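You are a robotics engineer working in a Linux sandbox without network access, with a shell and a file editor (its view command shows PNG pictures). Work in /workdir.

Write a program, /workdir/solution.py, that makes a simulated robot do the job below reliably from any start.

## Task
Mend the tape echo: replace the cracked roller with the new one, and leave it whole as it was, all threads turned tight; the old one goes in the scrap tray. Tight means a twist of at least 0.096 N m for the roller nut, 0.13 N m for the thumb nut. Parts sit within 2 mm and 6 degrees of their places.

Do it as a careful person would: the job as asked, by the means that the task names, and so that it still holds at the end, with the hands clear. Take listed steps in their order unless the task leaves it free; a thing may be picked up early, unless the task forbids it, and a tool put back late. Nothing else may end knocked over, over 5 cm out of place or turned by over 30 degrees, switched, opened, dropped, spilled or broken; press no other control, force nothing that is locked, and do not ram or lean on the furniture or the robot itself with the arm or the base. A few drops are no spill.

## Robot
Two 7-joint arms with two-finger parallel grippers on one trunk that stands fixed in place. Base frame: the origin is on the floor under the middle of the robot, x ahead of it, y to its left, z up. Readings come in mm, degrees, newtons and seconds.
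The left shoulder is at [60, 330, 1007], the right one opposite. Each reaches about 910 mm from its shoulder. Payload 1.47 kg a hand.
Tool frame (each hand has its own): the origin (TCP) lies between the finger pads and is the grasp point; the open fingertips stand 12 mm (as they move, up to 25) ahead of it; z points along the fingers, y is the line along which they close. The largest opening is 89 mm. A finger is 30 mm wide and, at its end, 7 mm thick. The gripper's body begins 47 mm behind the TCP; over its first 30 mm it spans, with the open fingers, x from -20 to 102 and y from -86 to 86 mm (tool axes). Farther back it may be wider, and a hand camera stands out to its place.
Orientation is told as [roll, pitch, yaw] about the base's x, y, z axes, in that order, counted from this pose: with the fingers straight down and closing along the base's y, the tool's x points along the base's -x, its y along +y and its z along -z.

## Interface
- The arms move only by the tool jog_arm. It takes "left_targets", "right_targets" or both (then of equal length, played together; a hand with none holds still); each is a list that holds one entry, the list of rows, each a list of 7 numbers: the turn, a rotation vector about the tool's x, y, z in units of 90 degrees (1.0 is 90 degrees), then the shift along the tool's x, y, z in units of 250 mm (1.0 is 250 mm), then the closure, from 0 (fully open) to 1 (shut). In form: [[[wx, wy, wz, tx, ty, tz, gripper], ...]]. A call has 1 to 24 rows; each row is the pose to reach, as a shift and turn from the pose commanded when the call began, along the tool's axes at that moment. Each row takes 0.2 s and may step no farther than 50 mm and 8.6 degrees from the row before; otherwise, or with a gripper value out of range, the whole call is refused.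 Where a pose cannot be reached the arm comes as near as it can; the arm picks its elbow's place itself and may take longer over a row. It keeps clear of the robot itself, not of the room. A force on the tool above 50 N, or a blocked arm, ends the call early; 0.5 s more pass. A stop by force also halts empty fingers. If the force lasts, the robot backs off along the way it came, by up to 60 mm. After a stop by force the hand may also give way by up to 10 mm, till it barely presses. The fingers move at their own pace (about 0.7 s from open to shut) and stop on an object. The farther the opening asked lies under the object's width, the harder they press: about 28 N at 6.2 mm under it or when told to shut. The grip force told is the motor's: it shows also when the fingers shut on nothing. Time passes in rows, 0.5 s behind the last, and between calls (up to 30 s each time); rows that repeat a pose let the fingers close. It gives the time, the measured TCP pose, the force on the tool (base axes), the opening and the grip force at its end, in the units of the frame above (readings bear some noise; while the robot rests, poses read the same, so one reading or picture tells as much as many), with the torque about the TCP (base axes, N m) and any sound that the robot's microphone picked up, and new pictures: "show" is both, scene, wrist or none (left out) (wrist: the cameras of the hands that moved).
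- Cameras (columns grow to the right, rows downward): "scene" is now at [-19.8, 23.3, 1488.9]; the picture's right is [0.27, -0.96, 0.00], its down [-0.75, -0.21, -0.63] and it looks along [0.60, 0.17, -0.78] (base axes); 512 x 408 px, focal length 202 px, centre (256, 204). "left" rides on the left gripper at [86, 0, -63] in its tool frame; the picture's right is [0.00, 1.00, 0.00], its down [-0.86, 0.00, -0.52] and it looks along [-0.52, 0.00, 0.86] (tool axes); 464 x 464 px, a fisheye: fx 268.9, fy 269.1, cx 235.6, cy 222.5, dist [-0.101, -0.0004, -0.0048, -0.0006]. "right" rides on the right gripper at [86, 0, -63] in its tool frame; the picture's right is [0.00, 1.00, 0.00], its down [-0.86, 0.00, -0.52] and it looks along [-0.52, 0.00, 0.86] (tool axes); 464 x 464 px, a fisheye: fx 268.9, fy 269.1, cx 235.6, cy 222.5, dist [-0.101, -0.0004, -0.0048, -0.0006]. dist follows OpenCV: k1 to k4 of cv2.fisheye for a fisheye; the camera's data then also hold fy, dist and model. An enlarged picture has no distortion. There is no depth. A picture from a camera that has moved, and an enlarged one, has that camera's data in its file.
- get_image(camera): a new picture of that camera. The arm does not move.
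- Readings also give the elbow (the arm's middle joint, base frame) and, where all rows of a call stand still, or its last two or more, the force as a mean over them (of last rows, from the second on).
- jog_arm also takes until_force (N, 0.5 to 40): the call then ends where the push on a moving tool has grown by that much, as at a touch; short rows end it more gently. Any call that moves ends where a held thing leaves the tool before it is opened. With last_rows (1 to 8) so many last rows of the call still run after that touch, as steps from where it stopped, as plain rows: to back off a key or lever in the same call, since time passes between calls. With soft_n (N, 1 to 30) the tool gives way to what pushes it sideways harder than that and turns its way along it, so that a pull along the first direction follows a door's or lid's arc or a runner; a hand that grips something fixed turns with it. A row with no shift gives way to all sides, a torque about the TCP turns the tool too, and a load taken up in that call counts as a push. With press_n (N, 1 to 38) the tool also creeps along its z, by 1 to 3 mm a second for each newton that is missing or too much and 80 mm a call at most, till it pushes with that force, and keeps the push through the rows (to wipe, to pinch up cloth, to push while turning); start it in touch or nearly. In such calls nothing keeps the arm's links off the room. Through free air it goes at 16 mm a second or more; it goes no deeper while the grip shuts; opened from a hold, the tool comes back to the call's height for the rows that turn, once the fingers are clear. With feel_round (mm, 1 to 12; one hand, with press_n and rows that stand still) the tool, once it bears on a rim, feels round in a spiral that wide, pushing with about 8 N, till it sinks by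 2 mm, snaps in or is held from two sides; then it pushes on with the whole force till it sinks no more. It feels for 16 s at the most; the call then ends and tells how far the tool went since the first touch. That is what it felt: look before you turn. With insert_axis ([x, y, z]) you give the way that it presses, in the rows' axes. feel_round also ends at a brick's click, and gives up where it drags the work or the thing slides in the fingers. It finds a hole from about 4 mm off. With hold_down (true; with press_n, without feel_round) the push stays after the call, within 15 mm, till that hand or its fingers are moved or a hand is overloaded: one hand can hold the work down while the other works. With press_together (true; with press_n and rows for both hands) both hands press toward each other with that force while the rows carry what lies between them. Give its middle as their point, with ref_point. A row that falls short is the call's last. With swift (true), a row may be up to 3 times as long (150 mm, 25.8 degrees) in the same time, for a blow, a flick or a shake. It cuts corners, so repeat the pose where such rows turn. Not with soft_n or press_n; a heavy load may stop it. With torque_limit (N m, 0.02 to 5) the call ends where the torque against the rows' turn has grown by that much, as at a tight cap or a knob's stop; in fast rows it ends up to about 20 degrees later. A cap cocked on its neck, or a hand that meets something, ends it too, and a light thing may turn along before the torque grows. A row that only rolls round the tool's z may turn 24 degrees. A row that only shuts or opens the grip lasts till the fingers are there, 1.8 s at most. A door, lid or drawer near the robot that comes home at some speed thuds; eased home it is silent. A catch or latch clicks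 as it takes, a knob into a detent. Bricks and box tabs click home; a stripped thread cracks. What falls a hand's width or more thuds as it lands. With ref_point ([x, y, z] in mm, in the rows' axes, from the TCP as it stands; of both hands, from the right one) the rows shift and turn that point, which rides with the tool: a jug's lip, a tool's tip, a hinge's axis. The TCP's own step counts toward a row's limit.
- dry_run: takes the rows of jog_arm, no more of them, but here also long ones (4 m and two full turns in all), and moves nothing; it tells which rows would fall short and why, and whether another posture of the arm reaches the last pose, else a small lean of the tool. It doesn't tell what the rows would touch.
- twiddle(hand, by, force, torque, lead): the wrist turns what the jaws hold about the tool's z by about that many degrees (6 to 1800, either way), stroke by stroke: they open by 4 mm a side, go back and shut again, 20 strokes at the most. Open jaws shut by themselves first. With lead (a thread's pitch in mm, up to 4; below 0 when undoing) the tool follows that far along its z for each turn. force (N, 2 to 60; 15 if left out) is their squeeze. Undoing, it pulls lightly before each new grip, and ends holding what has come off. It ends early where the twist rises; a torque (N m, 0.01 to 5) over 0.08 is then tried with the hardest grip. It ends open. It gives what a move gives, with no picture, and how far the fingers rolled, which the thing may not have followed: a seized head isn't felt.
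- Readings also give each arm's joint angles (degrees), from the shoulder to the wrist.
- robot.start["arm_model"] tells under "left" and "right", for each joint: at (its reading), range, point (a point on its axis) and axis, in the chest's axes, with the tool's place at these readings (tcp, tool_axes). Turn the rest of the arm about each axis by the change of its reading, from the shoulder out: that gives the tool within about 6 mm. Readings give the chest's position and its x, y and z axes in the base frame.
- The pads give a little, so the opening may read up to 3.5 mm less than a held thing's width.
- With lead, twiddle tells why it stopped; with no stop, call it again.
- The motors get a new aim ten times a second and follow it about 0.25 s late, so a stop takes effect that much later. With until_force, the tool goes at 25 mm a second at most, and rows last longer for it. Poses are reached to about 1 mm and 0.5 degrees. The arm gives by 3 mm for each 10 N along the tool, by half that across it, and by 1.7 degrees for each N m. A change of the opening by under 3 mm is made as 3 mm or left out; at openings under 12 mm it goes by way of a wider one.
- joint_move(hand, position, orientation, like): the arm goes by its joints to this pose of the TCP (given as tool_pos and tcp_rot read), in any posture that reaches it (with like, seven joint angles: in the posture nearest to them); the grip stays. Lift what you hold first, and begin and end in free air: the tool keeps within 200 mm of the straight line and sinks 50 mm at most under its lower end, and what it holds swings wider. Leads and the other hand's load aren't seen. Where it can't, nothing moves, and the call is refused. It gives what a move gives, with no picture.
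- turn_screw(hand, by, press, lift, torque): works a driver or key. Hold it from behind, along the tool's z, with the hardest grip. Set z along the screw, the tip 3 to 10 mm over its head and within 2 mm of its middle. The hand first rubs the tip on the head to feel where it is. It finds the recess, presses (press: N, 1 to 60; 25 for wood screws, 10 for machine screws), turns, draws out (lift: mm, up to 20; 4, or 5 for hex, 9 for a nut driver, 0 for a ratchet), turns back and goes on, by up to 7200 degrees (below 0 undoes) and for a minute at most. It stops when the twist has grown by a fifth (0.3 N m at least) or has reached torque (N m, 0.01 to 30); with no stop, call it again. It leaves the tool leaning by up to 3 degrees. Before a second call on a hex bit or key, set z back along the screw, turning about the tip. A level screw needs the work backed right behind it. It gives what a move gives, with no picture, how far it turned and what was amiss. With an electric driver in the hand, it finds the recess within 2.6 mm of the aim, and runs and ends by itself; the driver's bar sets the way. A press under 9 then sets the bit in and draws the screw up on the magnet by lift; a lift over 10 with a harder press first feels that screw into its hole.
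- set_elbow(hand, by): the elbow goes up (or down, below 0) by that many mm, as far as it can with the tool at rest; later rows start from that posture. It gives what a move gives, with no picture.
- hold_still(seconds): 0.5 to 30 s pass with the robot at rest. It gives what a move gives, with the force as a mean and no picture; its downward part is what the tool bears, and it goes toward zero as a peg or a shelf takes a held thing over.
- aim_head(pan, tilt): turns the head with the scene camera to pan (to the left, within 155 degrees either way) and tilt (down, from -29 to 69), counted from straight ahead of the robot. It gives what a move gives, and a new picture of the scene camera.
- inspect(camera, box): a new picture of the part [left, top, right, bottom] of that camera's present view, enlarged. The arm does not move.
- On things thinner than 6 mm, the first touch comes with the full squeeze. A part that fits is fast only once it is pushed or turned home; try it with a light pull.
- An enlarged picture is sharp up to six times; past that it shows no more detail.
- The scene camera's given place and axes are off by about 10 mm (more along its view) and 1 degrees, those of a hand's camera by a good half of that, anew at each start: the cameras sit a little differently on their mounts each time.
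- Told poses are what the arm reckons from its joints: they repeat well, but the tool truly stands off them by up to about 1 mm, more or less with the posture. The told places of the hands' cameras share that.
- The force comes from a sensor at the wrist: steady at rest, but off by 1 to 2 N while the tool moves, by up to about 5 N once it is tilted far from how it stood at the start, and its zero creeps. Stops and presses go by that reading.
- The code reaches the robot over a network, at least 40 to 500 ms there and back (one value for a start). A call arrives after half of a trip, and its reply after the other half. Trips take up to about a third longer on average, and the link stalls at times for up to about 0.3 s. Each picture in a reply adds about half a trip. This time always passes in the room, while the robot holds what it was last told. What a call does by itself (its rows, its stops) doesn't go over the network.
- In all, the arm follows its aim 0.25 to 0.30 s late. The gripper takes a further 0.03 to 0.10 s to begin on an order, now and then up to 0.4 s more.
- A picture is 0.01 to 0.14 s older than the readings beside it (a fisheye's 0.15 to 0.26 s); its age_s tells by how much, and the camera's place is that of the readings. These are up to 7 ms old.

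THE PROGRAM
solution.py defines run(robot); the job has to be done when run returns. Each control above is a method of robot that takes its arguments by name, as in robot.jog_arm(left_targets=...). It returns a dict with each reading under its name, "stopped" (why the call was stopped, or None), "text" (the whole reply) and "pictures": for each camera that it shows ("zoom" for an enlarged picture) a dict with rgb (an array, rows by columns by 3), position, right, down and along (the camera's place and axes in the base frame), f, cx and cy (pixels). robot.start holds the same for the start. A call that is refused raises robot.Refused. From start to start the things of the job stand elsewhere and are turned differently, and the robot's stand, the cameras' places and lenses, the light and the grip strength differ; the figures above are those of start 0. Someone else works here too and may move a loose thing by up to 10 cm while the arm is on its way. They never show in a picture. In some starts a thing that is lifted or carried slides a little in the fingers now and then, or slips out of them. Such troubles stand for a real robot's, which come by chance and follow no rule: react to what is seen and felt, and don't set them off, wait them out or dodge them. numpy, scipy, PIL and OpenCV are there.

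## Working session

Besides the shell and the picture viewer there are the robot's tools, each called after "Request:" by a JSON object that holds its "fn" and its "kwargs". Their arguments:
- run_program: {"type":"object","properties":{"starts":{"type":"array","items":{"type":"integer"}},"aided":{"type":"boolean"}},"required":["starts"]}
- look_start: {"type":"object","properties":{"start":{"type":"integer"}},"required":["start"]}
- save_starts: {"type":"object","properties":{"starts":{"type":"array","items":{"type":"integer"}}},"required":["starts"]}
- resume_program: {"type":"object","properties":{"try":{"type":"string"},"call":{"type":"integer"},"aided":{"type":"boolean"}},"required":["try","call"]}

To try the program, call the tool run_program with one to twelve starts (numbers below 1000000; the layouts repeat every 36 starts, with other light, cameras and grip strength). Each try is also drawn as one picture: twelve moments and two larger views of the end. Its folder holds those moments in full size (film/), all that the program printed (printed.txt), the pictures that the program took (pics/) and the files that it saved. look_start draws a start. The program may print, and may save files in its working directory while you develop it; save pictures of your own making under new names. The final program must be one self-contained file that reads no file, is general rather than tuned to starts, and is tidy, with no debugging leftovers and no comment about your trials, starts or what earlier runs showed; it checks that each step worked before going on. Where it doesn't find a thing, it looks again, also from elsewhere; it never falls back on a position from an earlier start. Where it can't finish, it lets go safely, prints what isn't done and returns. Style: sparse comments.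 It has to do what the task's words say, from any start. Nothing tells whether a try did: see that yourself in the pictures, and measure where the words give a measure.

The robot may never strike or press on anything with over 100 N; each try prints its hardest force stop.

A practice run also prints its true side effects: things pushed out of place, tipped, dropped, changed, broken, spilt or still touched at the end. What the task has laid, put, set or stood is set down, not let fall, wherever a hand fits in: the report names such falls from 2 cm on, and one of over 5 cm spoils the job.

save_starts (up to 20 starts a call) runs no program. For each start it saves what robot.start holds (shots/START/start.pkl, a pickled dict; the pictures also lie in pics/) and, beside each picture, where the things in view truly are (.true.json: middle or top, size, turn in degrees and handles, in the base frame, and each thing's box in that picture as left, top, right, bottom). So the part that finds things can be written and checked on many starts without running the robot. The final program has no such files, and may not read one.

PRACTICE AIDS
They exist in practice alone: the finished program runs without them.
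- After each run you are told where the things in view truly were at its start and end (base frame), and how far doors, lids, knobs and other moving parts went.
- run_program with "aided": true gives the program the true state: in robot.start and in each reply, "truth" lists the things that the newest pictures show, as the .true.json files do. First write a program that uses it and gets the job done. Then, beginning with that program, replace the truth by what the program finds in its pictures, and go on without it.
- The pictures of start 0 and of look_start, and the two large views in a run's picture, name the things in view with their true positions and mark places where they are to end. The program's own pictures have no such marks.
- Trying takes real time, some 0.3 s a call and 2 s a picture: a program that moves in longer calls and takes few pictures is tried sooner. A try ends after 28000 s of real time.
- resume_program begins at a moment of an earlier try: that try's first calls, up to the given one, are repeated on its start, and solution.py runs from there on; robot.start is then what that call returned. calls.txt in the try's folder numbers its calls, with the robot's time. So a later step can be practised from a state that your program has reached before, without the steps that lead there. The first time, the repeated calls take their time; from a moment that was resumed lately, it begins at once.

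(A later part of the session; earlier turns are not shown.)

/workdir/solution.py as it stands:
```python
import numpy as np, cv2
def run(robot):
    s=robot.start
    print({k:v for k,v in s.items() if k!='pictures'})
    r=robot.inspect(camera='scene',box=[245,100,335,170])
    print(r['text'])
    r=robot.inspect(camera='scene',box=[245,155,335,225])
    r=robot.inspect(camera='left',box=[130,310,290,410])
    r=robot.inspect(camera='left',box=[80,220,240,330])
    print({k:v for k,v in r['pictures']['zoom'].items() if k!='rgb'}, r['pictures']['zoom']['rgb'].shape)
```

View /tmp/g.png

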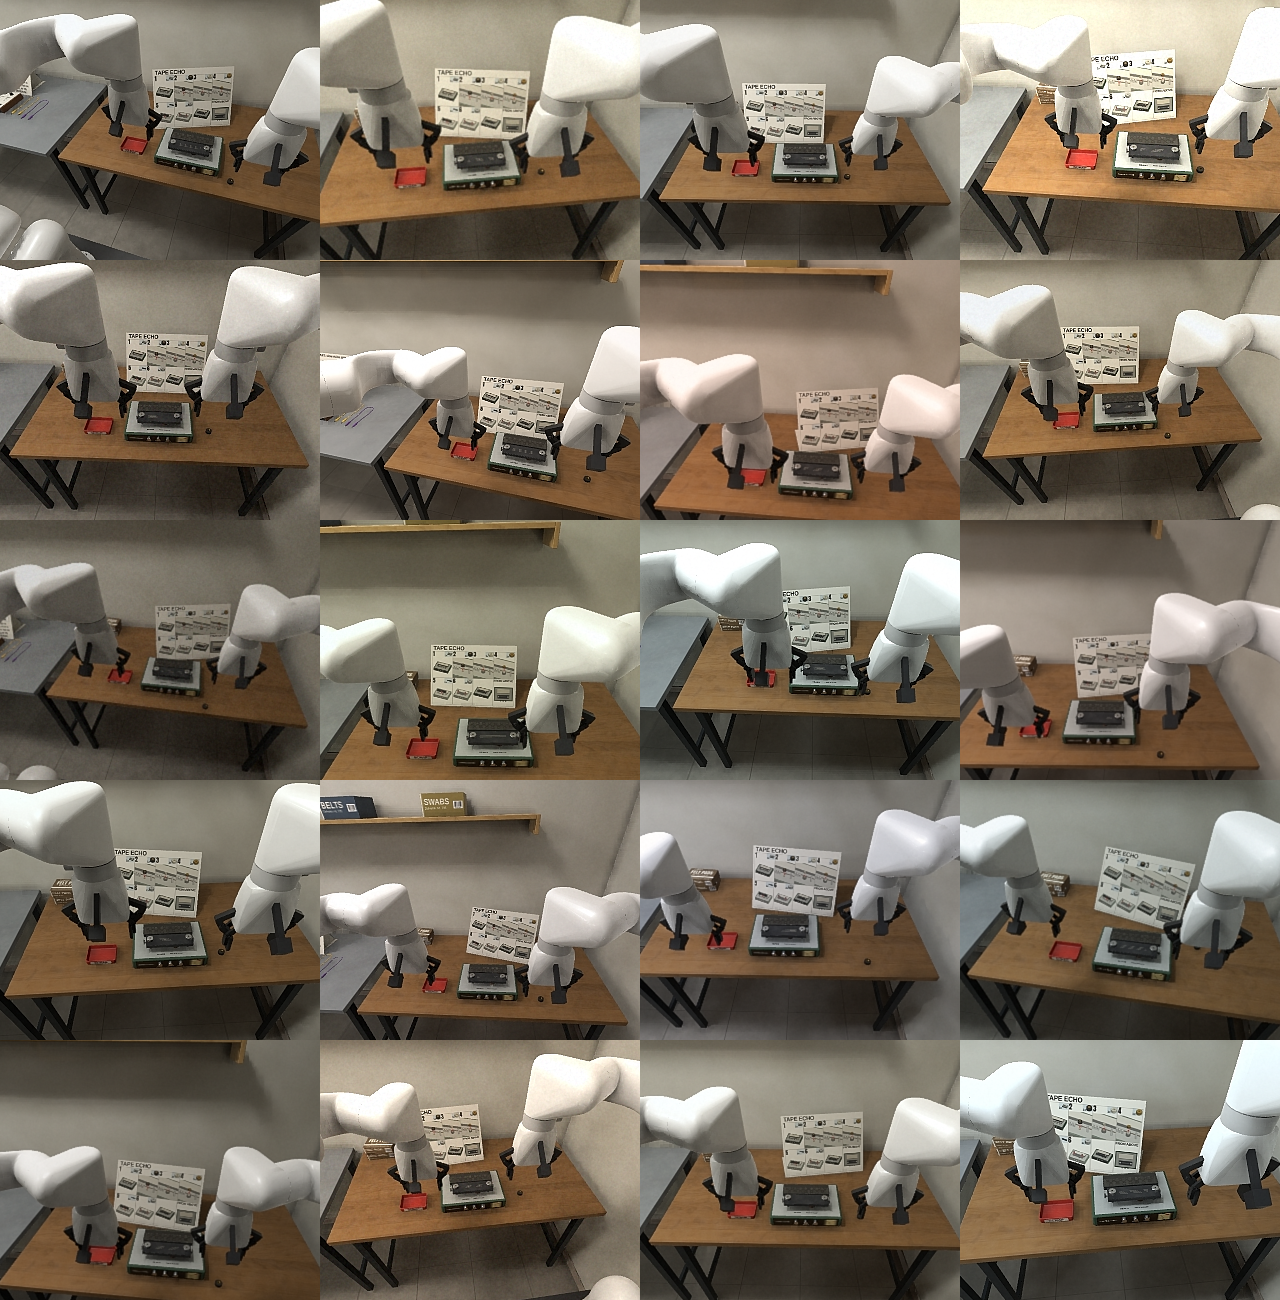

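```bash
mkdir -p /workdir/dev; cd /workdir; cat > dev/base.py <<'E'
import numpy as np, cv2, json
from scipy.spatial.transform import Rotation as Rot
np.set_printoptions(precision=2, suppress=True, linewidth=200)
DOWN=np.diag([-1.,1.,-1.])
def ori(yaw=0,pitch=0,roll=0): return Rot.from_euler('xyz',[roll,pitch,yaw],degrees=True).as_matrix()@DOWN
class Dev:
    def __init__(s,robot):
        s.r=robot; s.last=robot.start
        s.g={h:max(0,min(1,1-robot.start[h+'_opening']/89)) for h in('left','right')}
    def pose(s,h):
        return np.array(s.last[h+'_tool_pos'],float), Rot.from_euler('xyz',s.last[h+'_tcp_rot'],degrees=True).as_matrix()@DOWN
    def say(s,h,tag=''):
        r=s.last
        print(tag,h,'t',r['time_s'],'p',r[h+'_tool_pos'],r[h+'_tcp_rot'],'F',r[h+'_force'],'M',r[h+'_moment'],'open',r[h+'_opening'],r[h+'_finger_force'],'stop',r['stopped'])
    def extra(s):
        for l in s.last['text'].split('\n'):
            if not l.startswith(('left_','right_','chest','head pan','time_s')): print('   >',l)
    def call(s,name,**k):
        r=getattr(s.r,name)(**k)
        if 'left_tool_pos' in r: s.last=r
        return r
    def move(s,h,p=None,R=None,open=None,step=40,hold=0,tag='',**k):
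        p0,R0=s.pose(h)
        p=p0 if p is None else np.array(p,float); R=R0 if R is None else R
        if open is not None: s.g[h]=max(0,min(1,1-open/89))
        d=R0.T@(p-p0); w=Rot.from_matrix(R0.T@R).as_rotvec(degrees=True)
        n=int(max(1,np.ceil(np.linalg.norm(d)/step),np.ceil(np.linalg.norm(w)/8.4)))
        if n>24:
            f=24/n*0.99
            s.move(h,p0+(p-p0)*f,R0@Rot.from_rotvec(w*f,degrees=True).as_matrix(),step=step,tag=tag,**k)
            if s.last['stopped']: return s.last
            return s.move(h,p,R,step=step,hold=hold,tag=tag,**k)
        rows=[list(w*i/n/90)+list(d*i/n/250)+[s.g[h]] for i in range(1,n+1)]
        rows+=[rows[-1]]*min(hold,24-n)
        r=s.call('jog_arm',**{h+'_targets':[[[float(x) for x in r] for r in rows]]},**k)
        s.say(h,tag); s.extra()
        return r
    def zoom(s,h,P,half=50):
        p,R=s.pose(h)
        c=p+R@np.array([86,0,-63.]); A=np.array([[0,1,0],[-.8554,0,-.5179],[-.5179,0,.8554]])@R.T
        v=A@(np.array(P)-c); th=np.arctan2(np.hypot(v[0],v[1]),v[2]); rr=269*th*(1-.101*th*th)
        u=np.array([235.6,222.5])+rr*v[:2]/max(1e-9,np.hypot(v[0],v[1]))
        u=np.clip(u,half,464-half)
        return s.r.inspect(camera=h,box=[int(u[0]-half),int(u[1]-half),int(u[0]-half)+2*half,int(u[1]-half)+2*half])
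    def truth(s,names=None):
        for t in s.last.get('truth',[]):
            if names is None or any(n in t['name'] for n in names): print('   T',t)
E
cat > dev/e1.py <<'E'
def run(robot):
    d=Dev(robot)
    h='left'
    d.move(h,[600,120,950],ori(),show='wrist')
    d.move(h,[640,155,900],ori(),show='wrist')
    d.zoom(h,[640,155,851],45)
    d.move(h,[640,155,900],ori(),hold=2)
    d.move(h,[560,260,850],ori())
    for op in (89,70,50,40,30,24,18,12,0):
        d.move(h,[560,260,775],ori(),open=op,hold=4)
        d.move(h,[560,260,740],ori(),step=2,until_force=3,tag='touch')
        d.call('hold_still',seconds=0.5); d.say(h,'  still')
        d.move(h,[560,260,775],ori())
    d.move(h,[560,260,900],ori(),open=89)
    d.move(h,[640,155,900],ori(),open=40)
    d.move(h,[640,155,866],ori(),step=10,show='wrist')
    d.zoom(h,[640,155,851],45)
    d.call('twiddle',hand=h,by=-720,force=20,lead=-0.7); d.say(h,'tw'); d.extra()
    d.call('get_image',camera=h); d.truth()
    d.zoom(h,[640,155,851],45)
E
cat dev/base.py dev/e1.py > solution.py
```

```text
(no output)
```

Request:
{"fn": "run_program", "kwargs": {"starts": [0], "aided": true}}

```text
start 0: the program ran to its end; ended at 120 s after 48 calls; force stops 2, the hardest at 83 N; side effects: none; picture: runs/003_start0/film.png
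truly, at the start (base frame, mm): new roller middle [567.0, -128.0, 747.0], turned 37.0 degrees; head cover middle [640.0, 80.0, 831.0], turned -90.0 degrees; thumb nut middle [640.0, 155.0, 845.0], turned -90.0 degrees; thumb nut middle [640.0, 5.0, 845.0], turned -90.0 degrees; echo scrap top [655.0, 360.0, 744.0], turned -90.0 degrees; scrap tray middle [655.0, 360.0, 752.0], turned -90.0 degrees; tape echo middle [679.0, 80.0, 793.0], turned -90.0 degrees
truly, at the end (base frame, mm): new roller middle [567.0, -128.0, 747.0], turned 37.0 degrees; head cover middle [640.0, 80.0, 831.0], turned -90.0 degrees; thumb nut middle [640.0, 155.0, 847.0], turned -90.0 degrees; thumb nut middle [640.0, 5.0, 845.0], turned -90.0 degrees; echo scrap top [655.0, 360.0, 744.0], turned -90.0 degrees; tape echo middle [680.0, 80.0, 793.0], turned -90.0 degrees; scrap tray middle [655.0, 360.0, 752.0], turned -90.0 degrees; leaflet middle [977.0, 134.0, 873.0], turned -70.0 degrees
 (left hand): the force on the tool changed by as much as was asked; the commanded pose now lies on the row's line, as far along as the tool got
  still left t 52.9 p [560.2, 259.9, 764.5] [0.0, 0.0, 0.0] F [-0.1, 0.1, 0.1] M [-0.01, -0.01, 0.0] open 0.0 20.3 stop None
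 left t 53.7 p [559.7, 259.9, 774.3] [0.0, 0.0, 0.0] F [-0.3, -0.1, -0.2] M [0.01, -0.04, 0.01] open 0.0 20.4 stop None
   > left joints allow a turn about the tool's z of: [40.0, -340.0]
   > stops so far: 2, the hardest at 83 N
 left t 55.1 p [560.6, 260.3, 900.6] [0.2, 0.2, -0.1] F [-0.1, 0.3, -0.2] M [-0.04, -0.02, 0.0] open 88.7 0.1 stop None
   > left joints allow a turn about the tool's z of: [40.0, -340.0]
   > stops so far: 2, the hardest at 83 N
 left t 57.4 p [640.4, 155.4, 900.3] [0.1, 0.1, -0.1] F [-0.3, 0.2, -0.1] M [-0.04, -0.04, 0.0] open 40.0 0.0 stop None
   > left joints allow a turn about the tool's z of: [40.0, -320.0]
   > stops so far: 2, the hardest at 83 N
 left t 59.6 p [640.5, 154.3, 865.4] [0.1, 0.1, -0.1] F [-0.1, 0.2, 0.2] M [-0.02, -0.03, 0.0] open 40.0 0.1 stop None
   > left joints allow a turn about the tool's z of: [40.0, -320.0]
   > stops so far: 2, the hardest at 83 N
tw left t 119.6 p [639.7, 154.4, 866.7] [0.5, 0.3, 179.4] F [0.1, -0.1, 0.2] M [0.01, 0.01, -0.01] open 36.0 0.0 stop None
   > stops so far: 2, the hardest at 83 N
   > fingers rolled: -720.0
   > strokes: 6
   T {'name': 'new roller', 'centre': [567.0, -128.0, 747.0], 'size': [27.0, 27.0, 14.0], 'yaw': 37.0, 'tilt': 0, 'foot_top_z': [740.0, 754.0]}
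   T {'name': 'head cover', 'centre': [640.0, 80.0, 831.0], 'size': [184.0, 56.0, 15.0], 'yaw': -90.0, 'tilt': 0, 'foot_top_z': [824.0, 839.0]}
   T {'name': 'thumb nut', 'centre': [640.0, 155.0, 847.0], 'size': [24.0, 23.0, 12.0], 'yaw': -90.0, 'tilt': 0, 'foot_top_z': [841.0, 853.0]}
   T {'name': 'thumb nut', 'centre': [640.0, 5.0, 845.0], 'size': [24.0, 23.0, 12.0], 'yaw': -90.0, 'tilt': 0, 'foot_top_z': [839.0, 851.0]}
   T {'name': 'echo scrap', 'top': [655.0, 360.0, 744.0], 'size': [114.0, 84.0], 'yaw': -90.0}
   T {'name': 'tape echo', 'centre': [680.0, 80.0, 793.0], 'size': [300.0, 231.0, 107.0], 'yaw': -90.0, 'tilt': 0, 'foot_top_z': [740.0, 847.0]}
   T {'name': 'scrap tray', 'centre': [655.0, 360.0, 752.0], 'size': [120.0, 90.0, 25.0], 'yaw': -90.0, 'tilt': 0, 'foot_top_z': [740.0, 765.0]}
   T {'name': 'leaflet', 'centre': [977.0, 134.0, 873.0], 'size': [420.0, 193.0, 265.0], 'yaw': -70.0, 'tilt': 0, 'foot_top_z': [740.0, 1005.0]}
```

```bash
cd /workdir; cut -c1-260 runs/003_start0/printed.txt | grep -v "joints allow" | head -80; ls runs/003_start0/pics; head -12 runs/003_start0/calls.txt | cut -c1-200
```

```text
 left t 2.2 p [599.7, 119.6, 950.1] [0.2, 0.0, -0.1] F [-0.5, 0.2, 0.0] M [-0.03, -0.06, -0.01] open 88.7 0.0 stop None
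 left t 3.2 p [640.1, 154.3, 900.5] [-0.3, 0.1, 0.0] F [-0.1, -0.4, 0.3] M [0.05, -0.01, 0.0] open 88.7 0.1 stop None
 left t 4.6 p [640.4, 155.9, 899.4] [-0.3, 0.0, 0.0] F [-0.4, -0.1, -0.1] M [0.02, -0.07, 0.0] open 88.7 0.0 stop None
 left t 6.0 p [559.0, 259.7, 850.1] [0.3, -0.4, -0.1] F [-0.1, 0.0, 0.2] M [0.0, -0.01, -0.01] open 88.7 0.0 stop None
 left t 7.1 p [560.1, 259.2, 806.3] [-0.2, 0.4, 0.1] F [-1.0, 1.0, 2.1] M [-0.15, -0.1, -0.01] open 89.3 0.6 stop stopped in row 3 (left hand): the force on the tool passed its limit at 68 N (the readings are from after the stop); the commanded pose is now the
   > stops so far: 1, the hardest at 68 N
   > stopped in row 3 (left hand): the force on the tool passed its limit at 68 N (the readings are from after the stop); the commanded pose is now the measured one
touch left t 8.3 p [560.2, 259.1, 806.1] [-0.5, 0.2, -0.1] F [-0.6, 0.9, 1.4] M [-0.05, -0.08, 0.0] open 89.3 0.0 stop stopped in row 3 (left hand): the force on the tool changed by as much as was asked; the commanded pose now lies on the row's line, as far al
   > stops so far: 1, the hardest at 68 N
   > stopped in row 3 (left hand): the force on the tool changed by as much as was asked; the commanded pose now lies on the row's line, as far along as the tool got
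  still left t 9.4 p [560.2, 259.0, 806.2] [-0.1, 0.3, -0.1] F [-1.0, 0.4, 2.7] M [-0.12, -0.09, -0.03] open 89.3 1.1 stop None
 left t 10.2 p [561.5, 239.9, 795.0] [-2.4, -1.7, -2.2] F [-11.9, -17.0, 36.2] M [-1.08, -0.58, -0.59] open 86.7 0.1 stop None
   > stops so far: 1, the hardest at 68 N
 left t 11.1 p [561.0, 234.5, 789.9] [-1.5, -1.9, -2.4] F [-5.3, -5.5, 9.3] M [-0.12, -0.2, -0.14] open 84.7 0.1 stop stopped in row 2 (left hand): the force on the tool passed its limit at 83 N (the readings are from after the stop); the commanded pose is now
   > stops so far: 2, the hardest at 83 N
   > stopped in row 2 (left hand): the force on the tool passed its limit at 83 N (the readings are from after the stop); the commanded pose is now the measured one
touch left t 12.1 p [561.8, 235.6, 792.6] [-1.7, -2.0, -2.2] F [-0.3, -1.2, 3.4] M [-0.02, -0.07, -0.03] open 72.8 1.8 stop stopped in row 2 (left hand): the force on the tool changed by as much as was asked; the commanded pose now lies on the row's line, as f
   > stops so far: 2, the hardest at 83 N
   > stopped in row 2 (left hand): the force on the tool changed by as much as was asked; the commanded pose now lies on the row's line, as far along as the tool got
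  still left t 13.1 p [561.8, 235.6, 792.7] [-1.3, -1.9, -1.9] F [-2.6, -1.2, 3.5] M [-0.08, -0.11, -0.05] open 72.8 1.2 stop None
 left t 14.5 p [560.4, 264.2, 775.3] [0.0, 0.1, 0.4] F [-2.9, 4.7, 5.4] M [-0.24, -0.15, 0.0] open 71.6 0.0 stop None
   > stops so far: 2, the hardest at 83 N
 left t 16.7 p [560.8, 257.4, 777.4] [-0.2, -0.2, -0.4] F [-1.5, 1.2, 6.9] M [-0.22, -0.14, -0.02] open 53.1 1.2 stop None
   > stops so far: 2, the hardest at 83 N
touch left t 18.0 p [560.7, 257.9, 776.9] [0.0, 0.0, -0.5] F [-3.6, 1.3, 6.3] M [-0.22, -0.22, -0.06] open 53.1 0.8 stop stopped in row 4 (left hand): the force on the tool changed by as much as was asked; the commanded pose now lies on the row's line, as far 
   > stops so far: 2, the hardest at 83 N
   > stopped in row 4 (left hand): the force on the tool changed by as much as was asked; the commanded pose now lies on the row's line, as far along as the tool got
  still left t 19.1 p [560.9, 257.9, 778.0] [-0.3, -0.3, -0.5] F [-1.9, 1.7, 6.7] M [-0.26, -0.19, -0.02] open 52.8 0.5 stop None
 left t 19.9 p [560.6, 259.1, 775.8] [0.2, 0.0, 0.0] F [-1.2, 0.1, 8.0] M [-0.23, -0.2, -0.04] open 53.6 1.5 stop None
   > stops so far: 2, the hardest at 83 N
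 left t 21.5 p [559.0, 260.0, 771.4] [0.1, 0.7, 0.2] F [-0.4, 0.1, 0.2] M [-0.01, -0.06, 0.0] open 40.3 0.0 stop None
   > stops so far: 2, the hardest at 83 N
touch left t 23.2 p [559.6, 259.7, 764.1] [0.2, 0.2, 0.2] F [-0.6, 0.2, 0.4] M [-0.01, -0.09, 0.0] open 40.3 0.0 stop stopped in row 6 (left hand): the force on the tool changed by as much as was asked; the commanded pose now lies on the row's line, as far alo
   > stops so far: 2, the hardest at 83 N
   > stopped in row 6 (left hand): the force on the tool changed by as much as was asked; the commanded pose now lies on the row's line, as far along as the tool got
  still left t 24.3 p [559.6, 259.6, 764.1] [0.2, 0.2, 0.2] F [-0.7, 0.2, 0.2] M [-0.04, -0.12, 0.01] open 40.3 0.0 stop None
 left t 25.1 p [559.6, 260.4, 775.1] [0.3, 0.2, 0.2] F [-0.2, 0.0, 0.3] M [0.0, -0.03, 0.0] open 40.3 0.0 stop None
   > stops so far: 2, the hardest at 83 N
 left t 26.8 p [559.8, 259.9, 775.0] [-0.2, 0.1, -0.3] F [-0.4, -0.1, 0.1] M [0.02, -0.05, -0.01] open 30.4 0.0 stop None
   > stops so far: 2, the hardest at 83 N
touch left t 28.8 p [560.1, 259.9, 764.8] [-0.1, 0.1, -0.3] F [-0.3, 0.0, 0.0] M [0.01, -0.06, 0.0] open 30.4 0.1 stop stopped in row 7 (left hand): the force on the tool changed by as much as was asked; the commanded pose now lies on the row's line, as far al
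   > stops so far: 2, the hardest at 83 N
   > stopped in row 7 (left hand): the force on the tool changed by as much as was asked; the commanded pose now lies on the row's line, as far along as the tool got
  still left t 29.9 p [560.0, 259.8, 764.8] [-0.2, 0.1, -0.3] F [-0.5, 0.1, 0.2] M [0.0, -0.09, 0.0] open 30.4 0.0 stop None
 left t 30.9 p [559.4, 260.4, 775.0] [-0.2, 0.1, 0.2] F [-0.3, -0.4, 0.2] M [0.06, -0.06, 0.0] open 30.4 0.0 stop None
   > stops so far: 2, the hardest at 83 N
 left t 32.5 p [560.5, 260.0, 774.9] [0.0, -0.4, 0.2] F [-0.1, 0.0, -0.1] M [0.0, -0.02, 0.0] open 24.4 0.0 stop None
   > stops so far: 2, the hardest at 83 N
touch left t 34.5 p [560.5, 260.2, 765.1] [0.1, -0.4, 0.0] F [-0.6, 0.0, 0.5] M [0.02, -0.1, -0.01] open 24.4 0.1 stop stopped in row 7 (left hand): the force on the tool changed by as much as was asked; the commanded pose now lies on the row's line, as far al
   > stops so far: 2, the hardest at 83 N
   > stopped in row 7 (left hand): the force on the tool changed by as much as was asked; the commanded pose now lies on the row's line, as far along as the tool got
  still left t 35.6 p [560.6, 260.2, 765.2] [0.1, -0.4, 0.0] F [-0.8, -0.4, 0.2] M [0.05, -0.12, -0.01] open 24.4 0.2 stop None
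 left t 36.4 p [559.9, 260.0, 775.0] [0.0, 0.0, 0.0] F [-0.2, -0.3, 0.0] M [0.04, -0.02, -0.01] open 24.4 0.1 stop None
   > stops so far: 2, the hardest at 83 N
 left t 38.2 p [559.9, 260.0, 775.0] [0.0, 0.0, 0.0] F [-0.2, -0.3, 0.1] M [0.05, -0.03, -0.01] open 18.3 0.0 stop None
   > stops so far: 2, the hardest at 83 N
touch left t 40.3 p [559.5, 259.9, 765.2] [0.0, 0.1, 0.1] F [-0.3, 0.0, 0.4] M [0.01, -0.02, 0.01] open 18.3 0.2 stop stopped in row 7 (left hand): the force on the tool changed by as much as was asked; the commanded pose now lies on the row's line, as far alo
   > stops so far: 2, the hardest at 83 N
   > stopped in row 7 (left hand): the force on the tool changed by as much as was asked; the commanded pose now lies on the row's line, as far along as the tool got
  still left t 41.3 p [559.6, 259.9, 765.2] [0.0, 0.0, 0.0] F [0.0, 0.1, 0.2] M [0.0, 0.0, 0.0] open 18.3 0.1 stop None
 left t 42.2 p [560.5, 260.3, 775.3] [0.0, 0.0, 0.0] F [-0.3, -0.3, -0.2] M [0.05, -0.04, 0.0] open 18.3 0.0 stop None
   > stops so far: 2, the hardest at 83 N
 left t 44.0 p [559.6, 259.6, 775.0] [0.0, 0.0, 0.0] F [-0.3, -0.3, -0.2] M [0.03, -0.05, -0.01] open 12.5 0.0 stop None
   > stops so far: 2, the hardest at 83 N
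touch left t 46.0 p [559.8, 260.0, 765.3] [0.0, 0.0, 0.1] F [-0.4, -0.4, 0.3] M [0.07, -0.04, 0.0] open 12.5 0.0 stop stopped in row 7 (left hand): the force on the tool changed by as much as was asked; the commanded pose now lies on the row's line, as far alo
   > stops so far: 2, the hardest at 83 N
   > stopped in row 7 (left hand): the force on the tool changed by as much as was asked; the commanded pose now lies on the row's line, as far along as the tool got
  still left t 47.1 p [559.8, 260.0, 765.3] [0.0, 0.0, 0.0] F [-0.4, -0.3, 0.1] M [0.04, -0.03, 0.0] open 12.5 0.0 stop None
 left t 47.9 p [559.7, 259.9, 774.8] [0.0, 0.0, 0.0] F [-0.4, 0.4, -0.2] M [-0.06, -0.06, 0.0] open 12.5 0.0 stop None
   > stops so far: 2, the hardest at 83 N
 left t 49.7 p [559.9, 259.0, 774.5] [0.0, 0.0, 0.0] F [-0.3, 0.2, -0.1] M [-0.02, -0.05, 0.0] open 0.0 20.6 stop None
   > stops so far: 2, the hardest at 83 N
touch left t 51.8 p [560.1, 260.0, 764.5] [0.0, 0.0, 0.0] F [-0.3, 0.0, 0.5] M [0.01, -0.03, 0.0] open 0.0 20.3 stop stopped in row 8 (left hand): the force on the tool changed by as much as was asked; the commanded pose now lies on the row's line, as far alon
   > stops so far: 2, the hardest at 83 N
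   > stopped in row 8 (left hand): the force on the tool changed by as much as was asked; the commanded pose now lies on the row's line, as far along as the tool got
  still left t 52.9 p [560.2, 259.9, 764.5] [0.0, 0.0, 0.0] F [-0.1, 0.1, 0.1] M [-0.01, -0.01, 0.0] open 0.0 20.3 stop None
 left t 53.7 p [559.7, 259.9, 774.3] [0.0, 0.0, 0.0] F [-0.3, -0.1, -0.2] M [0.01, -0.04, 0.01] open 0.0 20.4 stop None
   > stops so far: 2, the hardest at 83 N
 left t 55.1 p [560.6, 260.3, 900.6] [0.2, 0.2, -0.1] F [-0.1, 0.3, -0.2] M [-0.04, -0.02, 0.0] open 88.7 0.1 stop None
   > stops so far: 2, the hardest at 83 N
000_left.json
000_left.png
000_right.json
000_right.png
000_scene.json
000_scene.png
001_left.json
001_left.png
002_left.json
002_left.png
003_zoom.json
003_zoom.png
054_left.json
054_left.png
055_zoom.json
055_zoom.png
058_left.json
058_left.png
059_zoom.json
059_zoom.png
1 2.2 s jog_arm
2 3.2 s jog_arm
3 3.3 s inspect
4 4.6 s jog_arm
5 6.0 s jog_arm
6 7.1 s jog_arm
7 8.3 s jog_arm
8 9.4 s hold_still
9 10.2 s jog_arm
10 11.1 s jog_arm
11 12.1 s jog_arm
12 13.1 s hold_still
```

```bash
cd /workdir; cat > dev/mont.py <<'E'
import sys,cv2,numpy as np
# mont.py cols size files...
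cols=int(sys.argv[1]); sz=int(sys.argv[2]); fs=sys.argv[3:]
ims=[]
for f in fs:
    im=cv2.imread(f); k=sz/max(im.shape[:2]); im=cv2.resize(im,None,fx=k,fy=k,interpolation=cv2.INTER_AREA if k<1 else cv2.INTER_CUBIC)
    c=np.zeros((sz,sz,3),np.uint8); c[:im.shape[0],:im.shape[1]]=im[:sz,:sz]
    cv2.putText(c,'/'.join(f.split('/')[-3::2])[-26:-4],(2,12),0,0.4,(0,255,255),1); ims.append(c)
while len(ims)%cols: ims.append(np.zeros_like(ims[0]))
cv2.imwrite('/tmp/m.png',np.vstack([np.hstack(ims[i:i+cols]) for i in range(0,len(ims),cols)]))
E
P=runs/003_start0/pics; python3 dev/mont.py 3 464 $P/001_left.png $P/002_left.png $P/003_zoom.png $P/054_left.png $P/055_zoom.png $P/059_zoom.png
```

```text
(no output)
```

View /tmp/m.png

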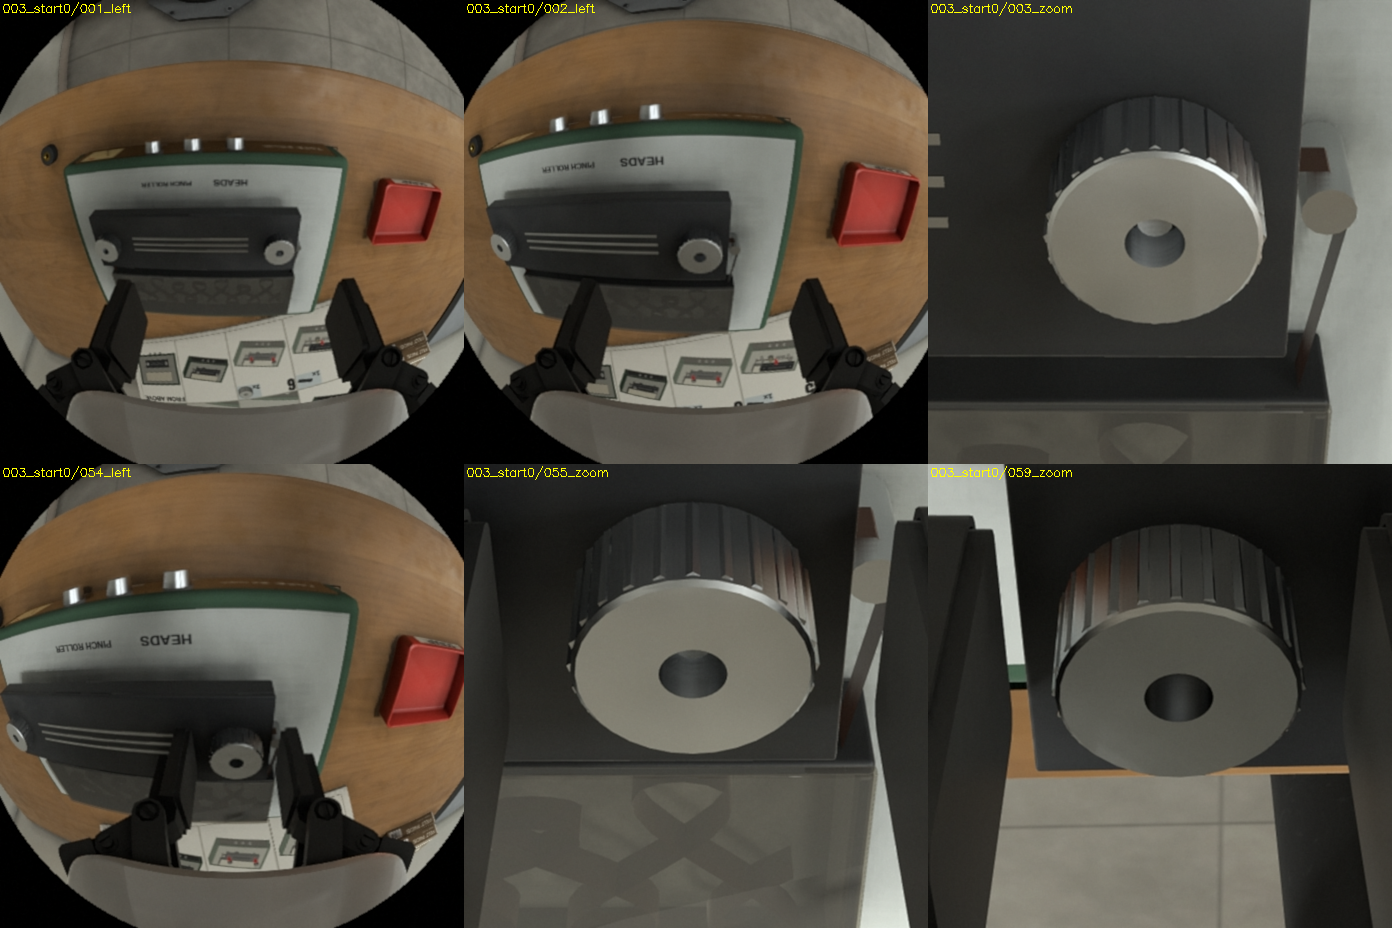

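```bash
cd /workdir; cat > dev/base.py <<'E'
import numpy as np, cv2, json
from scipy.spatial.transform import Rotation as Rot
np.set_printoptions(precision=2, suppress=True, linewidth=200)
DOWN=np.diag([-1.,1.,-1.])
def ori(yaw=0,pitch=0,roll=0): return Rot.from_euler('xyz',[roll,pitch,yaw],degrees=True).as_matrix()@DOWN
class Dev:
    def __init__(s,robot):
        s.r=robot; s.last=robot.start; s.n=0
        s.g={h:(1 if robot.start[h+'_finger_force']>5 else max(0,min(1,1-robot.start[h+'_opening']/89))) for h in('left','right')}
        s.cmd={h:s.pose(h) for h in('left','right')}
    def pose(s,h):
        return np.array(s.last[h+'_tool_pos'],float), Rot.from_euler('xyz',s.last[h+'_tcp_rot'],degrees=True).as_matrix()@DOWN
    def say(s,h,tag=''):
        r=s.last
        print(s.n,tag,h[0],'t',r['time_s'],'p',r[h+'_tool_pos'],r[h+'_tcp_rot'],'F',r[h+'_force'],'M',r[h+'_moment'],'op',r[h+'_opening'],r[h+'_finger_force'],'j7',r[h+'_joint angles'][6])
        s.extra()
    def extra(s):
        for l in s.last['text'].split('\n'):
            if not l.startswith(('left_','right_','chest','head pan','time_s','stops so far','left joints allow','right joints allow')): print('   >',l[:230])
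    def call(s,name,**k):
        r=getattr(s.r,name)(**k); s.n+=1
        if 'left_tool_pos' in r: s.last=r
        if name in('twiddle','joint_move','set_elbow'):
            s.cmd[k['hand']]=s.pose(k['hand']); s.say(k['hand'],name)
            h=k['hand']; s.g[h]=1 if r[h+'_finger_force']>5 else max(0,1-r[h+'_opening']/89)
        return r
    def move(s,h,p=None,R=None,open=None,step=40,hold=0,tag='',quiet=False,**k):
        p0,R0=s.cmd[h]
        p=p0 if p is None else np.array(p,float); R=R0 if R is None else R
        if open is not None: s.g[h]=max(0,min(1,1-open/89))
        d=R0.T@(p-p0); w=Rot.from_matrix(R0.T@R).as_rotvec(degrees=True)
        n=int(max(1,np.ceil(np.linalg.norm(d)/step),np.ceil(np.linalg.norm(w)/8.4)))
        if n>24:
            f=24/n*0.99
            s.move(h,p0+(p-p0)*f,R0@Rot.from_rotvec(w*f,degrees=True).as_matrix(),step=step,tag=tag,quiet=True,**k)
            if s.last['stopped']: s.say(h,tag); return s.last
            return s.move(h,p,R,step=step,hold=hold,tag=tag,quiet=quiet,**k)
        rows=[list(w*i/n/90)+list(d*i/n/250)+[s.g[h]] for i in range(1,n+1)]
        rows+=[rows[-1]]*min(hold,24-n)
        r=s.call('jog_arm',**{h+'_targets':[[[float(x) for x in r] for r in rows]]},**k)
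        s.cmd[h]=s.pose(h) if (r['stopped'] or 'press_n' in k or 'soft_n' in k) else (p,R)
        if not quiet: s.say(h,tag)
        return r
    def rel(s,h,d,**k): return s.move(h,s.cmd[h][0]+np.array(d,float),**k)
    def exact(s,h,p,R,n=2,**k):
        s.move(h,p,R,**k)
        for i in range(n):
            pm,Rm=s.pose(h); pc,Rc=s.cmd[h]
            s.move(h,pc+np.array(p)-pm,R@Rm.T@Rc,tag='  fix')
    def zoom(s,h,P,half=50):
        p,R=s.pose(h)
        c=p+R@np.array([86,0,-63.]); A=np.array([[0,1,0],[-.8554,0,-.5179],[-.5179,0,.8554]])@R.T
        v=A@(np.array(P)-c); th=np.arctan2(np.hypot(v[0],v[1]),v[2]); rr=269*th*(1-.101*th*th)
        u=np.array([235.6,222.5])+rr*v[:2]/max(1e-9,np.hypot(v[0],v[1]))
        u=np.clip(u,half,464-half); s.n+=1
        return s.r.inspect(camera=h,box=[int(u[0]-half),int(u[1]-half),int(u[0]-half)+2*half,int(u[1]-half)+2*half])
    def truth(s,h,names=None):
        r=s.call('get_image',camera=h)
        for t in r.get('truth',[]):
            if names is None or any(n in t['name'] for n in names): print('   T',t['name'],t.get('centre'),t['size'],t['yaw'],t.get('tilt'),t.get('foot_top_z'))
E
cat > dev/e2.py <<'E'
def run(robot):
    d=Dev(robot)
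    for h,y,sp in (('left',155,[560,300]),('right',5,[640,-200])):
        d.exact(h,[640,y,900],ori(),open=40)
        d.exact(h,[640,y,866],ori(),step=10)
        d.call('twiddle',hand=h,by=-1800,force=20,lead=-1)
        if d.last[h+'_finger_force']<5: d.call('twiddle',hand=h,by=-1800,force=20,lead=-1)
        d.truth(h,['thumb'])
        d.rel(h,[0,0,40],step=10)
        d.zoom(h,[640,y,851],60)
        d.truth(h,['thumb'])
        d.move(h,[sp[0],sp[1],910],ori())
        d.move(h,[sp[0],sp[1],785],ori())
        d.move(h,[sp[0],sp[1],755],ori(),step=2,until_force=3)
        d.move(h,open=40,hold=2)
        d.rel(h,[0,0,50],step=20)
        d.truth(h,['thumb'])
        d.move(h,[sp[0],sp[1],950],ori())
E
cat dev/base.py dev/e2.py > solution.py
```

```text
(no output)
```

Request:
{"fn": "run_program", "kwargs": {"starts": [0], "aided": true}}

```text
start 0: the program ran to its end; ended at 330 s after 38 calls; force stops 0; side effects: none; picture: runs/004_start0/film.png
truly, at the start (base frame, mm): new roller middle [567.0, -128.0, 747.0], turned 37.0 degrees; head cover middle [640.0, 80.0, 831.0], turned -90.0 degrees; thumb nut middle [640.0, 155.0, 845.0], turned -90.0 degrees; thumb nut middle [640.0, 5.0, 845.0], turned -90.0 degrees; echo scrap top [655.0, 360.0, 744.0], turned -90.0 degrees; scrap tray middle [655.0, 360.0, 752.0], turned -90.0 degrees; tape echo middle [679.0, 80.0, 793.0], turned -90.0 degrees
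truly, at the end (base frame, mm): new roller middle [567.0, -128.0, 747.0], turned 37.0 degrees; head cover middle [640.0, 80.0, 831.0], turned -90.0 degrees; thumb nut middle [640.0, 155.0, 850.0], turned 26.0 degrees; thumb nut middle [640.0, 5.0, 850.0], turned 112.0 degrees; cracked roller middle [640.0, 55.0, 807.0], turned -90.0 degrees; echo scrap top [655.0, 360.0, 744.0], turned -90.0 degrees; scrap tray middle [655.0, 360.0, 752.0], turned -90.0 degrees; tape echo middle [679.0, 80.0, 793.0], turned -90.0 degrees; leaflet middle [977.0, 134.0, 873.0], turned -70.0 degrees
.7, -12.4] F [-0.3, -0.2, -0.6] M [0.04, -0.05, 0.0] op 40.0 0.2 j7 175.1
20  r t 168.7 p [639.6, 4.6, 899.0] [-0.1, 0.2, 0.1] F [0.3, -0.5, -0.4] M [0.06, 0.03, 0.01] op 40.0 0.0 j7 -157.6
21   fix r t 169.6 p [640.7, 5.4, 900.8] [0.0, 0.0, 0.1] F [0.6, -0.5, 0.3] M [0.08, 0.08, 0.0] op 40.0 0.0 j7 -157.5
22   fix r t 170.4 p [639.8, 4.9, 900.3] [0.0, 0.0, 0.1] F [0.3, -0.2, 0.1] M [0.03, 0.06, 0.0] op 40.0 0.0 j7 -157.6
23  r t 171.9 p [639.7, 4.6, 865.5] [0.0, 0.1, 0.0] F [0.2, -0.5, 0.2] M [0.05, 0.02, 0.0] op 40.0 0.1 j7 -157.9
24   fix r t 172.7 p [640.6, 5.3, 866.7] [0.0, 0.0, 0.1] F [0.4, -0.6, 0.0] M [0.09, 0.05, 0.0] op 40.0 0.2 j7 -157.8
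25   fix r t 173.5 p [639.3, 5.0, 866.1] [0.0, 0.0, 0.1] F [0.3, -0.4, -0.1] M [0.06, 0.04, 0.0] op 40.0 0.1 j7 -157.8
26 twiddle r t 241.5 p [639.7, 5.3, 867.6] [0.0, -0.2, 0.4] F [-0.1, -1.1, 0.0] M [0.16, -0.02, -0.01] op 36.0 0.0 j7 -143.3
   > fingers rolled: -721.0
   > strokes: 6
27 twiddle r t 316.3 p [639.9, 4.9, 870.5] [0.6, 0.1, 20.0] F [0.0, -0.4, -0.2] M [0.05, 0.0, -0.02] op 36.0 0.0 j7 -158.3
   > fingers rolled: -920.0
   > strokes: 6
   T thumb nut [640.0, 155.0, 850.0] [24.0, 23.0, 12.0] 26.0 0 [844.0, 856.0]
   T thumb nut [640.0, 5.0, 850.0] [24.0, 23.0, 12.0] 112.0 0 [844.0, 856.0]
29  r t 317.8 p [639.3, 5.3, 910.5] [0.6, 0.1, 20.0] F [0.1, -0.6, -0.7] M [0.09, 0.02, -0.01] op 36.0 0.2 j7 -159.1
   T thumb nut [640.0, 155.0, 850.0] [24.0, 23.0, 12.0] 26.0 0 [844.0, 856.0]
   T thumb nut [640.0, 5.0, 850.0] [24.0, 23.0, 12.0] 112.0 0 [844.0, 856.0]
32  r t 320.7 p [640.8, -199.0, 910.3] [-0.2, 0.0, 0.2] F [0.2, -0.8, -0.4] M [0.1, 0.03, 0.0] op 36.0 0.1 j7 -156.9
33  r t 322.2 p [639.5, -199.3, 785.3] [-0.2, 0.0, 0.2] F [-0.1, -0.4, -0.4] M [0.05, -0.01, 0.0] op 36.0 0.1 j7 -153.1
34  r t 325.3 p [640.7, -198.5, 764.7] [-0.2, 0.0, 0.2] F [0.2, -0.7, 0.3] M [0.08, 0.02, -0.01] op 36.0 0.0 j7 -152.4
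   > stopped in row 13 (right hand): the force on the tool changed by as much as was asked; the commanded pose now lies on the row's line, as far along as the tool got
35  r t 327.4 p [640.1, -200.0, 764.6] [-0.2, 0.0, 0.2] F [0.3, -0.5, -0.2] M [0.06, 0.06, -0.01] op 40.0 0.0 j7 -152.5
36  r t 328.6 p [640.5, -201.2, 814.7] [-0.2, -0.1, 0.1] F [0.1, -0.4, -0.6] M [0.05, 0.01, -0.01] op 40.0 0.0 j7 -154.1
   T thumb nut [640.0, 5.0, 850.0] [24.0, 23.0, 12.0] 112.0 0 [844.0, 856.0]
38  r t 330.1 p [639.6, -201.9, 949.2] [0.0, 0.1, 0.1] F [0.1, 0.2, -1.0] M [-0.01, 0.02, -0.01] op 40.0 0.1 j7 -158.0
```

```bash
cd /workdir; R=$(ls -d runs/* | tail -1); cat $R/printed.txt | head -70; ls $R/pics | grep png | tr '\n' ' '
```

```text
1  l t 2.4 p [640.1, 154.6, 899.9] [0.0, -0.1, -0.2] F [-0.2, -0.1, -0.3] M [0.01, -0.02, 0.0] op 40.0 0.0 j7 -140.8
2   fix l t 3.2 p [640.0, 154.7, 899.8] [0.0, -0.2, -0.1] F [0.0, -0.3, -0.2] M [0.04, 0.0, 0.0] op 40.0 0.0 j7 -140.8
3   fix l t 4.0 p [639.6, 155.6, 899.8] [-0.2, 0.3, 0.4] F [-0.4, -0.2, 0.2] M [0.04, -0.07, 0.0] op 40.0 0.1 j7 -140.6
4  l t 5.5 p [639.9, 154.5, 865.6] [0.0, 0.0, -0.1] F [-0.4, 0.0, 0.0] M [0.01, -0.07, 0.0] op 40.0 0.1 j7 -139.3
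5   fix l t 6.3 p [639.9, 154.7, 866.0] [0.0, 0.0, -0.1] F [-0.3, -0.1, 0.2] M [0.01, -0.04, 0.0] op 40.0 0.0 j7 -139.3
6   fix l t 7.1 p [640.6, 156.0, 866.9] [0.0, 0.0, -0.1] F [-0.3, -0.1, -0.1] M [0.01, -0.04, 0.0] op 40.0 0.1 j7 -139.4
7 twiddle l t 75.1 p [639.5, 154.9, 867.8] [-0.3, -0.3, -59.9] F [-0.2, 0.0, -0.3] M [0.0, -0.03, 0.0] op 36.0 0.0 j7 159.6
   > fingers rolled: -1020.0
   > strokes: 6
8 twiddle l t 151.6 p [639.3, 154.6, 870.0] [0.5, -0.8, -60.4] F [-0.1, 0.2, 0.1] M [-0.03, -0.02, 0.0] op 36.0 0.1 j7 160.5
   > fingers rolled: -900.0
   > strokes: 6
   T thumb nut [640.0, 155.0, 850.0] [24.0, 23.0, 12.0] 26.0 0 [844.0, 856.0]
   T thumb nut [640.0, 5.0, 845.0] [24.0, 23.0, 12.0] -90.0 0 [839.0, 851.0]
10  l t 153.2 p [639.2, 155.1, 910.0] [0.5, -0.9, -60.4] F [-0.3, 0.0, 0.4] M [0.0, -0.04, 0.0] op 36.0 0.0 j7 159.2
   T thumb nut [640.0, 155.0, 850.0] [24.0, 23.0, 12.0] 26.0 0 [844.0, 856.0]
   T thumb nut [640.0, 5.0, 845.0] [24.0, 23.0, 12.0] -90.0 0 [839.0, 851.0]
13  l t 155.5 p [574.4, 274.3, 910.8] [-0.8, -0.6, -12.0] F [-0.4, -0.2, -0.4] M [0.03, -0.07, 0.01] op 36.0 0.1 j7 175.3
   > left hand out of reach, approached as far as the arm can: row 7 (row 7: joint 1, 7 at its end (1 is at the shoulder); short by 8.0 mm and 4.0 degrees)
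14  l t 156.9 p [574.8, 275.9, 806.1] [-1.3, -0.4, -12.5] F [-0.3, 0.2, -0.2] M [-0.03, -0.04, 0.01] op 36.0 0.0 j7 175.8
   > left hand out of reach, approached as far as the arm can: row 4 (row 4: joint 1, 7 at its end (1 is at the shoulder); short by 21.0 mm and 1.0 degrees)
15  l t 161.3 p [574.8, 275.5, 775.9] [-1.7, -0.7, -12.5] F [-0.2, 0.0, 0.0] M [-0.01, -0.03, 0.0] op 36.0 0.1 j7 176.3
16  l t 162.6 p [574.8, 275.5, 775.9] [-1.7, -0.7, -12.5] F [-0.2, 0.4, 0.0] M [-0.06, -0.02, 0.01] op 40.0 0.0 j7 176.3
17  l t 164.6 p [574.6, 276.7, 826.6] [-1.7, -0.7, -12.5] F [-0.1, 0.0, 0.0] M [-0.01, -0.02, 0.0] op 40.0 0.0 j7 174.8
   T thumb nut [640.0, 155.0, 850.0] [24.0, 23.0, 12.0] 26.0 0 [844.0, 856.0]
   T thumb nut [640.0, 5.0, 845.0] [24.0, 23.0, 12.0] -90.0 0 [839.0, 851.0]
19  l t 166.1 p [574.5, 281.2, 970.7] [-1.7, -0.7, -12.4] F [-0.3, -0.2, -0.6] M [0.04, -0.05, 0.0] op 40.0 0.2 j7 175.1
20  r t 168.7 p [639.6, 4.6, 899.0] [-0.1, 0.2, 0.1] F [0.3, -0.5, -0.4] M [0.06, 0.03, 0.01] op 40.0 0.0 j7 -157.6
21   fix r t 169.6 p [640.7, 5.4, 900.8] [0.0, 0.0, 0.1] F [0.6, -0.5, 0.3] M [0.08, 0.08, 0.0] op 40.0 0.0 j7 -157.5
22   fix r t 170.4 p [639.8, 4.9, 900.3] [0.0, 0.0, 0.1] F [0.3, -0.2, 0.1] M [0.03, 0.06, 0.0] op 40.0 0.0 j7 -157.6
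23  r t 171.9 p [639.7, 4.6, 865.5] [0.0, 0.1, 0.0] F [0.2, -0.5, 0.2] M [0.05, 0.02, 0.0] op 40.0 0.1 j7 -157.9
24   fix r t 172.7 p [640.6, 5.3, 866.7] [0.0, 0.0, 0.1] F [0.4, -0.6, 0.0] M [0.09, 0.05, 0.0] op 40.0 0.2 j7 -157.8
25   fix r t 173.5 p [639.3, 5.0, 866.1] [0.0, 0.0, 0.1] F [0.3, -0.4, -0.1] M [0.06, 0.04, 0.0] op 40.0 0.1 j7 -157.8
26 twiddle r t 241.5 p [639.7, 5.3, 867.6] [0.0, -0.2, 0.4] F [-0.1, -1.1, 0.0] M [0.16, -0.02, -0.01] op 36.0 0.0 j7 -143.3
   > fingers rolled: -721.0
   > strokes: 6
27 twiddle r t 316.3 p [639.9, 4.9, 870.5] [0.6, 0.1, 20.0] F [0.0, -0.4, -0.2] M [0.05, 0.0, -0.02] op 36.0 0.0 j7 -158.3
   > fingers rolled: -920.0
   > strokes: 6
   T thumb nut [640.0, 155.0, 850.0] [24.0, 23.0, 12.0] 26.0 0 [844.0, 856.0]
   T thumb nut [640.0, 5.0, 850.0] [24.0, 23.0, 12.0] 112.0 0 [844.0, 856.0]
29  r t 317.8 p [639.3, 5.3, 910.5] [0.6, 0.1, 20.0] F [0.1, -0.6, -0.7] M [0.09, 0.02, -0.01] op 36.0 0.2 j7 -159.1
   T thumb nut [640.0, 155.0, 850.0] [24.0, 23.0, 12.0] 26.0 0 [844.0, 856.0]
   T thumb nut [640.0, 5.0, 850.0] [24.0, 23.0, 12.0] 112.0 0 [844.0, 856.0]
32  r t 320.7 p [640.8, -199.0, 910.3] [-0.2, 0.0, 0.2] F [0.2, -0.8, -0.4] M [0.1, 0.03, 0.0] op 36.0 0.1 j7 -156.9
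33  r t 322.2 p [639.5, -199.3, 785.3] [-0.2, 0.0, 0.2] F [-0.1, -0.4, -0.4] M [0.05, -0.01, 0.0] op 36.0 0.1 j7 -153.1
34  r t 325.3 p [640.7, -198.5, 764.7] [-0.2, 0.0, 0.2] F [0.2, -0.7, 0.3] M [0.08, 0.02, -0.01] op 36.0 0.0 j7 -152.4
   > stopped in row 13 (right hand): the force on the tool changed by as much as was asked; the commanded pose now lies on the row's line, as far along as the tool got
35  r t 327.4 p [640.1, -200.0, 764.6] [-0.2, 0.0, 0.2] F [0.3, -0.5, -0.2] M [0.06, 0.06, -0.01] op 40.0 0.0 j7 -152.5
36  r t 328.6 p [640.5, -201.2, 814.7] [-0.2, -0.1, 0.1] F [0.1, -0.4, -0.6] M [0.05, 0.01, -0.01] op 40.0 0.0 j7 -154.1
   T thumb nut [640.0, 5.0, 850.0] [24.0, 23.0, 12.0] 112.0 0 [844.0, 856.0]
38  r t 330.1 p [639.6, -201.9, 949.2] [0.0, 0.1, 0.1] F [0.1, 0.2, -1.0] M [-0.01, 0.02, -0.01] op 40.0 0.1 j7 -158.0
000_left.png 000_right.png 000_scene.png 012_left.png 014_zoom.png 015_left.png 022_left.png 035_right.png 037_zoom.png 038_right.png 044_right.png 
```

```bash
cd /workdir; cat >> dev/base.py <<'E'
    def unwind(s,h,yaw=0,j=-100):
        p,R=s.cmd[h]; sg=1 if h=='left' else -1
        now=Rot.from_matrix(R@DOWN).as_euler('xyz',degrees=True)[2]
        j7=s.last[h+'_joint angles'][6]
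        c=[(yaw-now+180)%360-180+k for k in(-360,0,360)]
        t=min(c,key=lambda t:abs(j7+sg*t-j))
        n=int(np.ceil(abs(t)/23))
        if n==0: return
        rows=[[0,0,-t*i/n/90,0,0,0,s.g[h]] for i in range(1,n+1)]
        s.call('jog_arm',**{h+'_targets':[rows]})
        s.cmd[h]=(p,R@Rot.from_euler('z',-t,degrees=True).as_matrix()); s.say(h,'unwind')
E
cat > dev/e3.py <<'E'
import time
def run(robot):
    d=Dev(robot)
    for h,y,sp in (('left',155,[545,320]),('right',5,[640,-200])):
        d.unwind(h)
        d.move(h,[640,y,910],ori(),open=40)
        d.move(h,[640,y,871],ori(),step=10)
        for i in range(3):
            d.call('twiddle',hand=h,by=-1800,force=20,lead=-1)
            if d.last[h+'_finger_force']>5: break
        d.truth(h,['thumb'])
        d.rel(h,[0,0,40],step=10)
        d.unwind(h)
        d.zoom(h,[640,y,851],60)
        d.move(h,[sp[0],sp[1],910],ori())
        d.move(h,[sp[0],sp[1],785],ori())
        d.move(h,[sp[0],sp[1],755],ori(),step=2,until_force=3)
        d.move(h,open=40,hold=2)
        d.rel(h,[0,0,50],step=20)
        d.truth(h,['thumb'])
        d.move(h,[sp[0],sp[1],950],ori())
E
cat dev/base.py dev/e3.py > solution.py
```

```text
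(no output)
```

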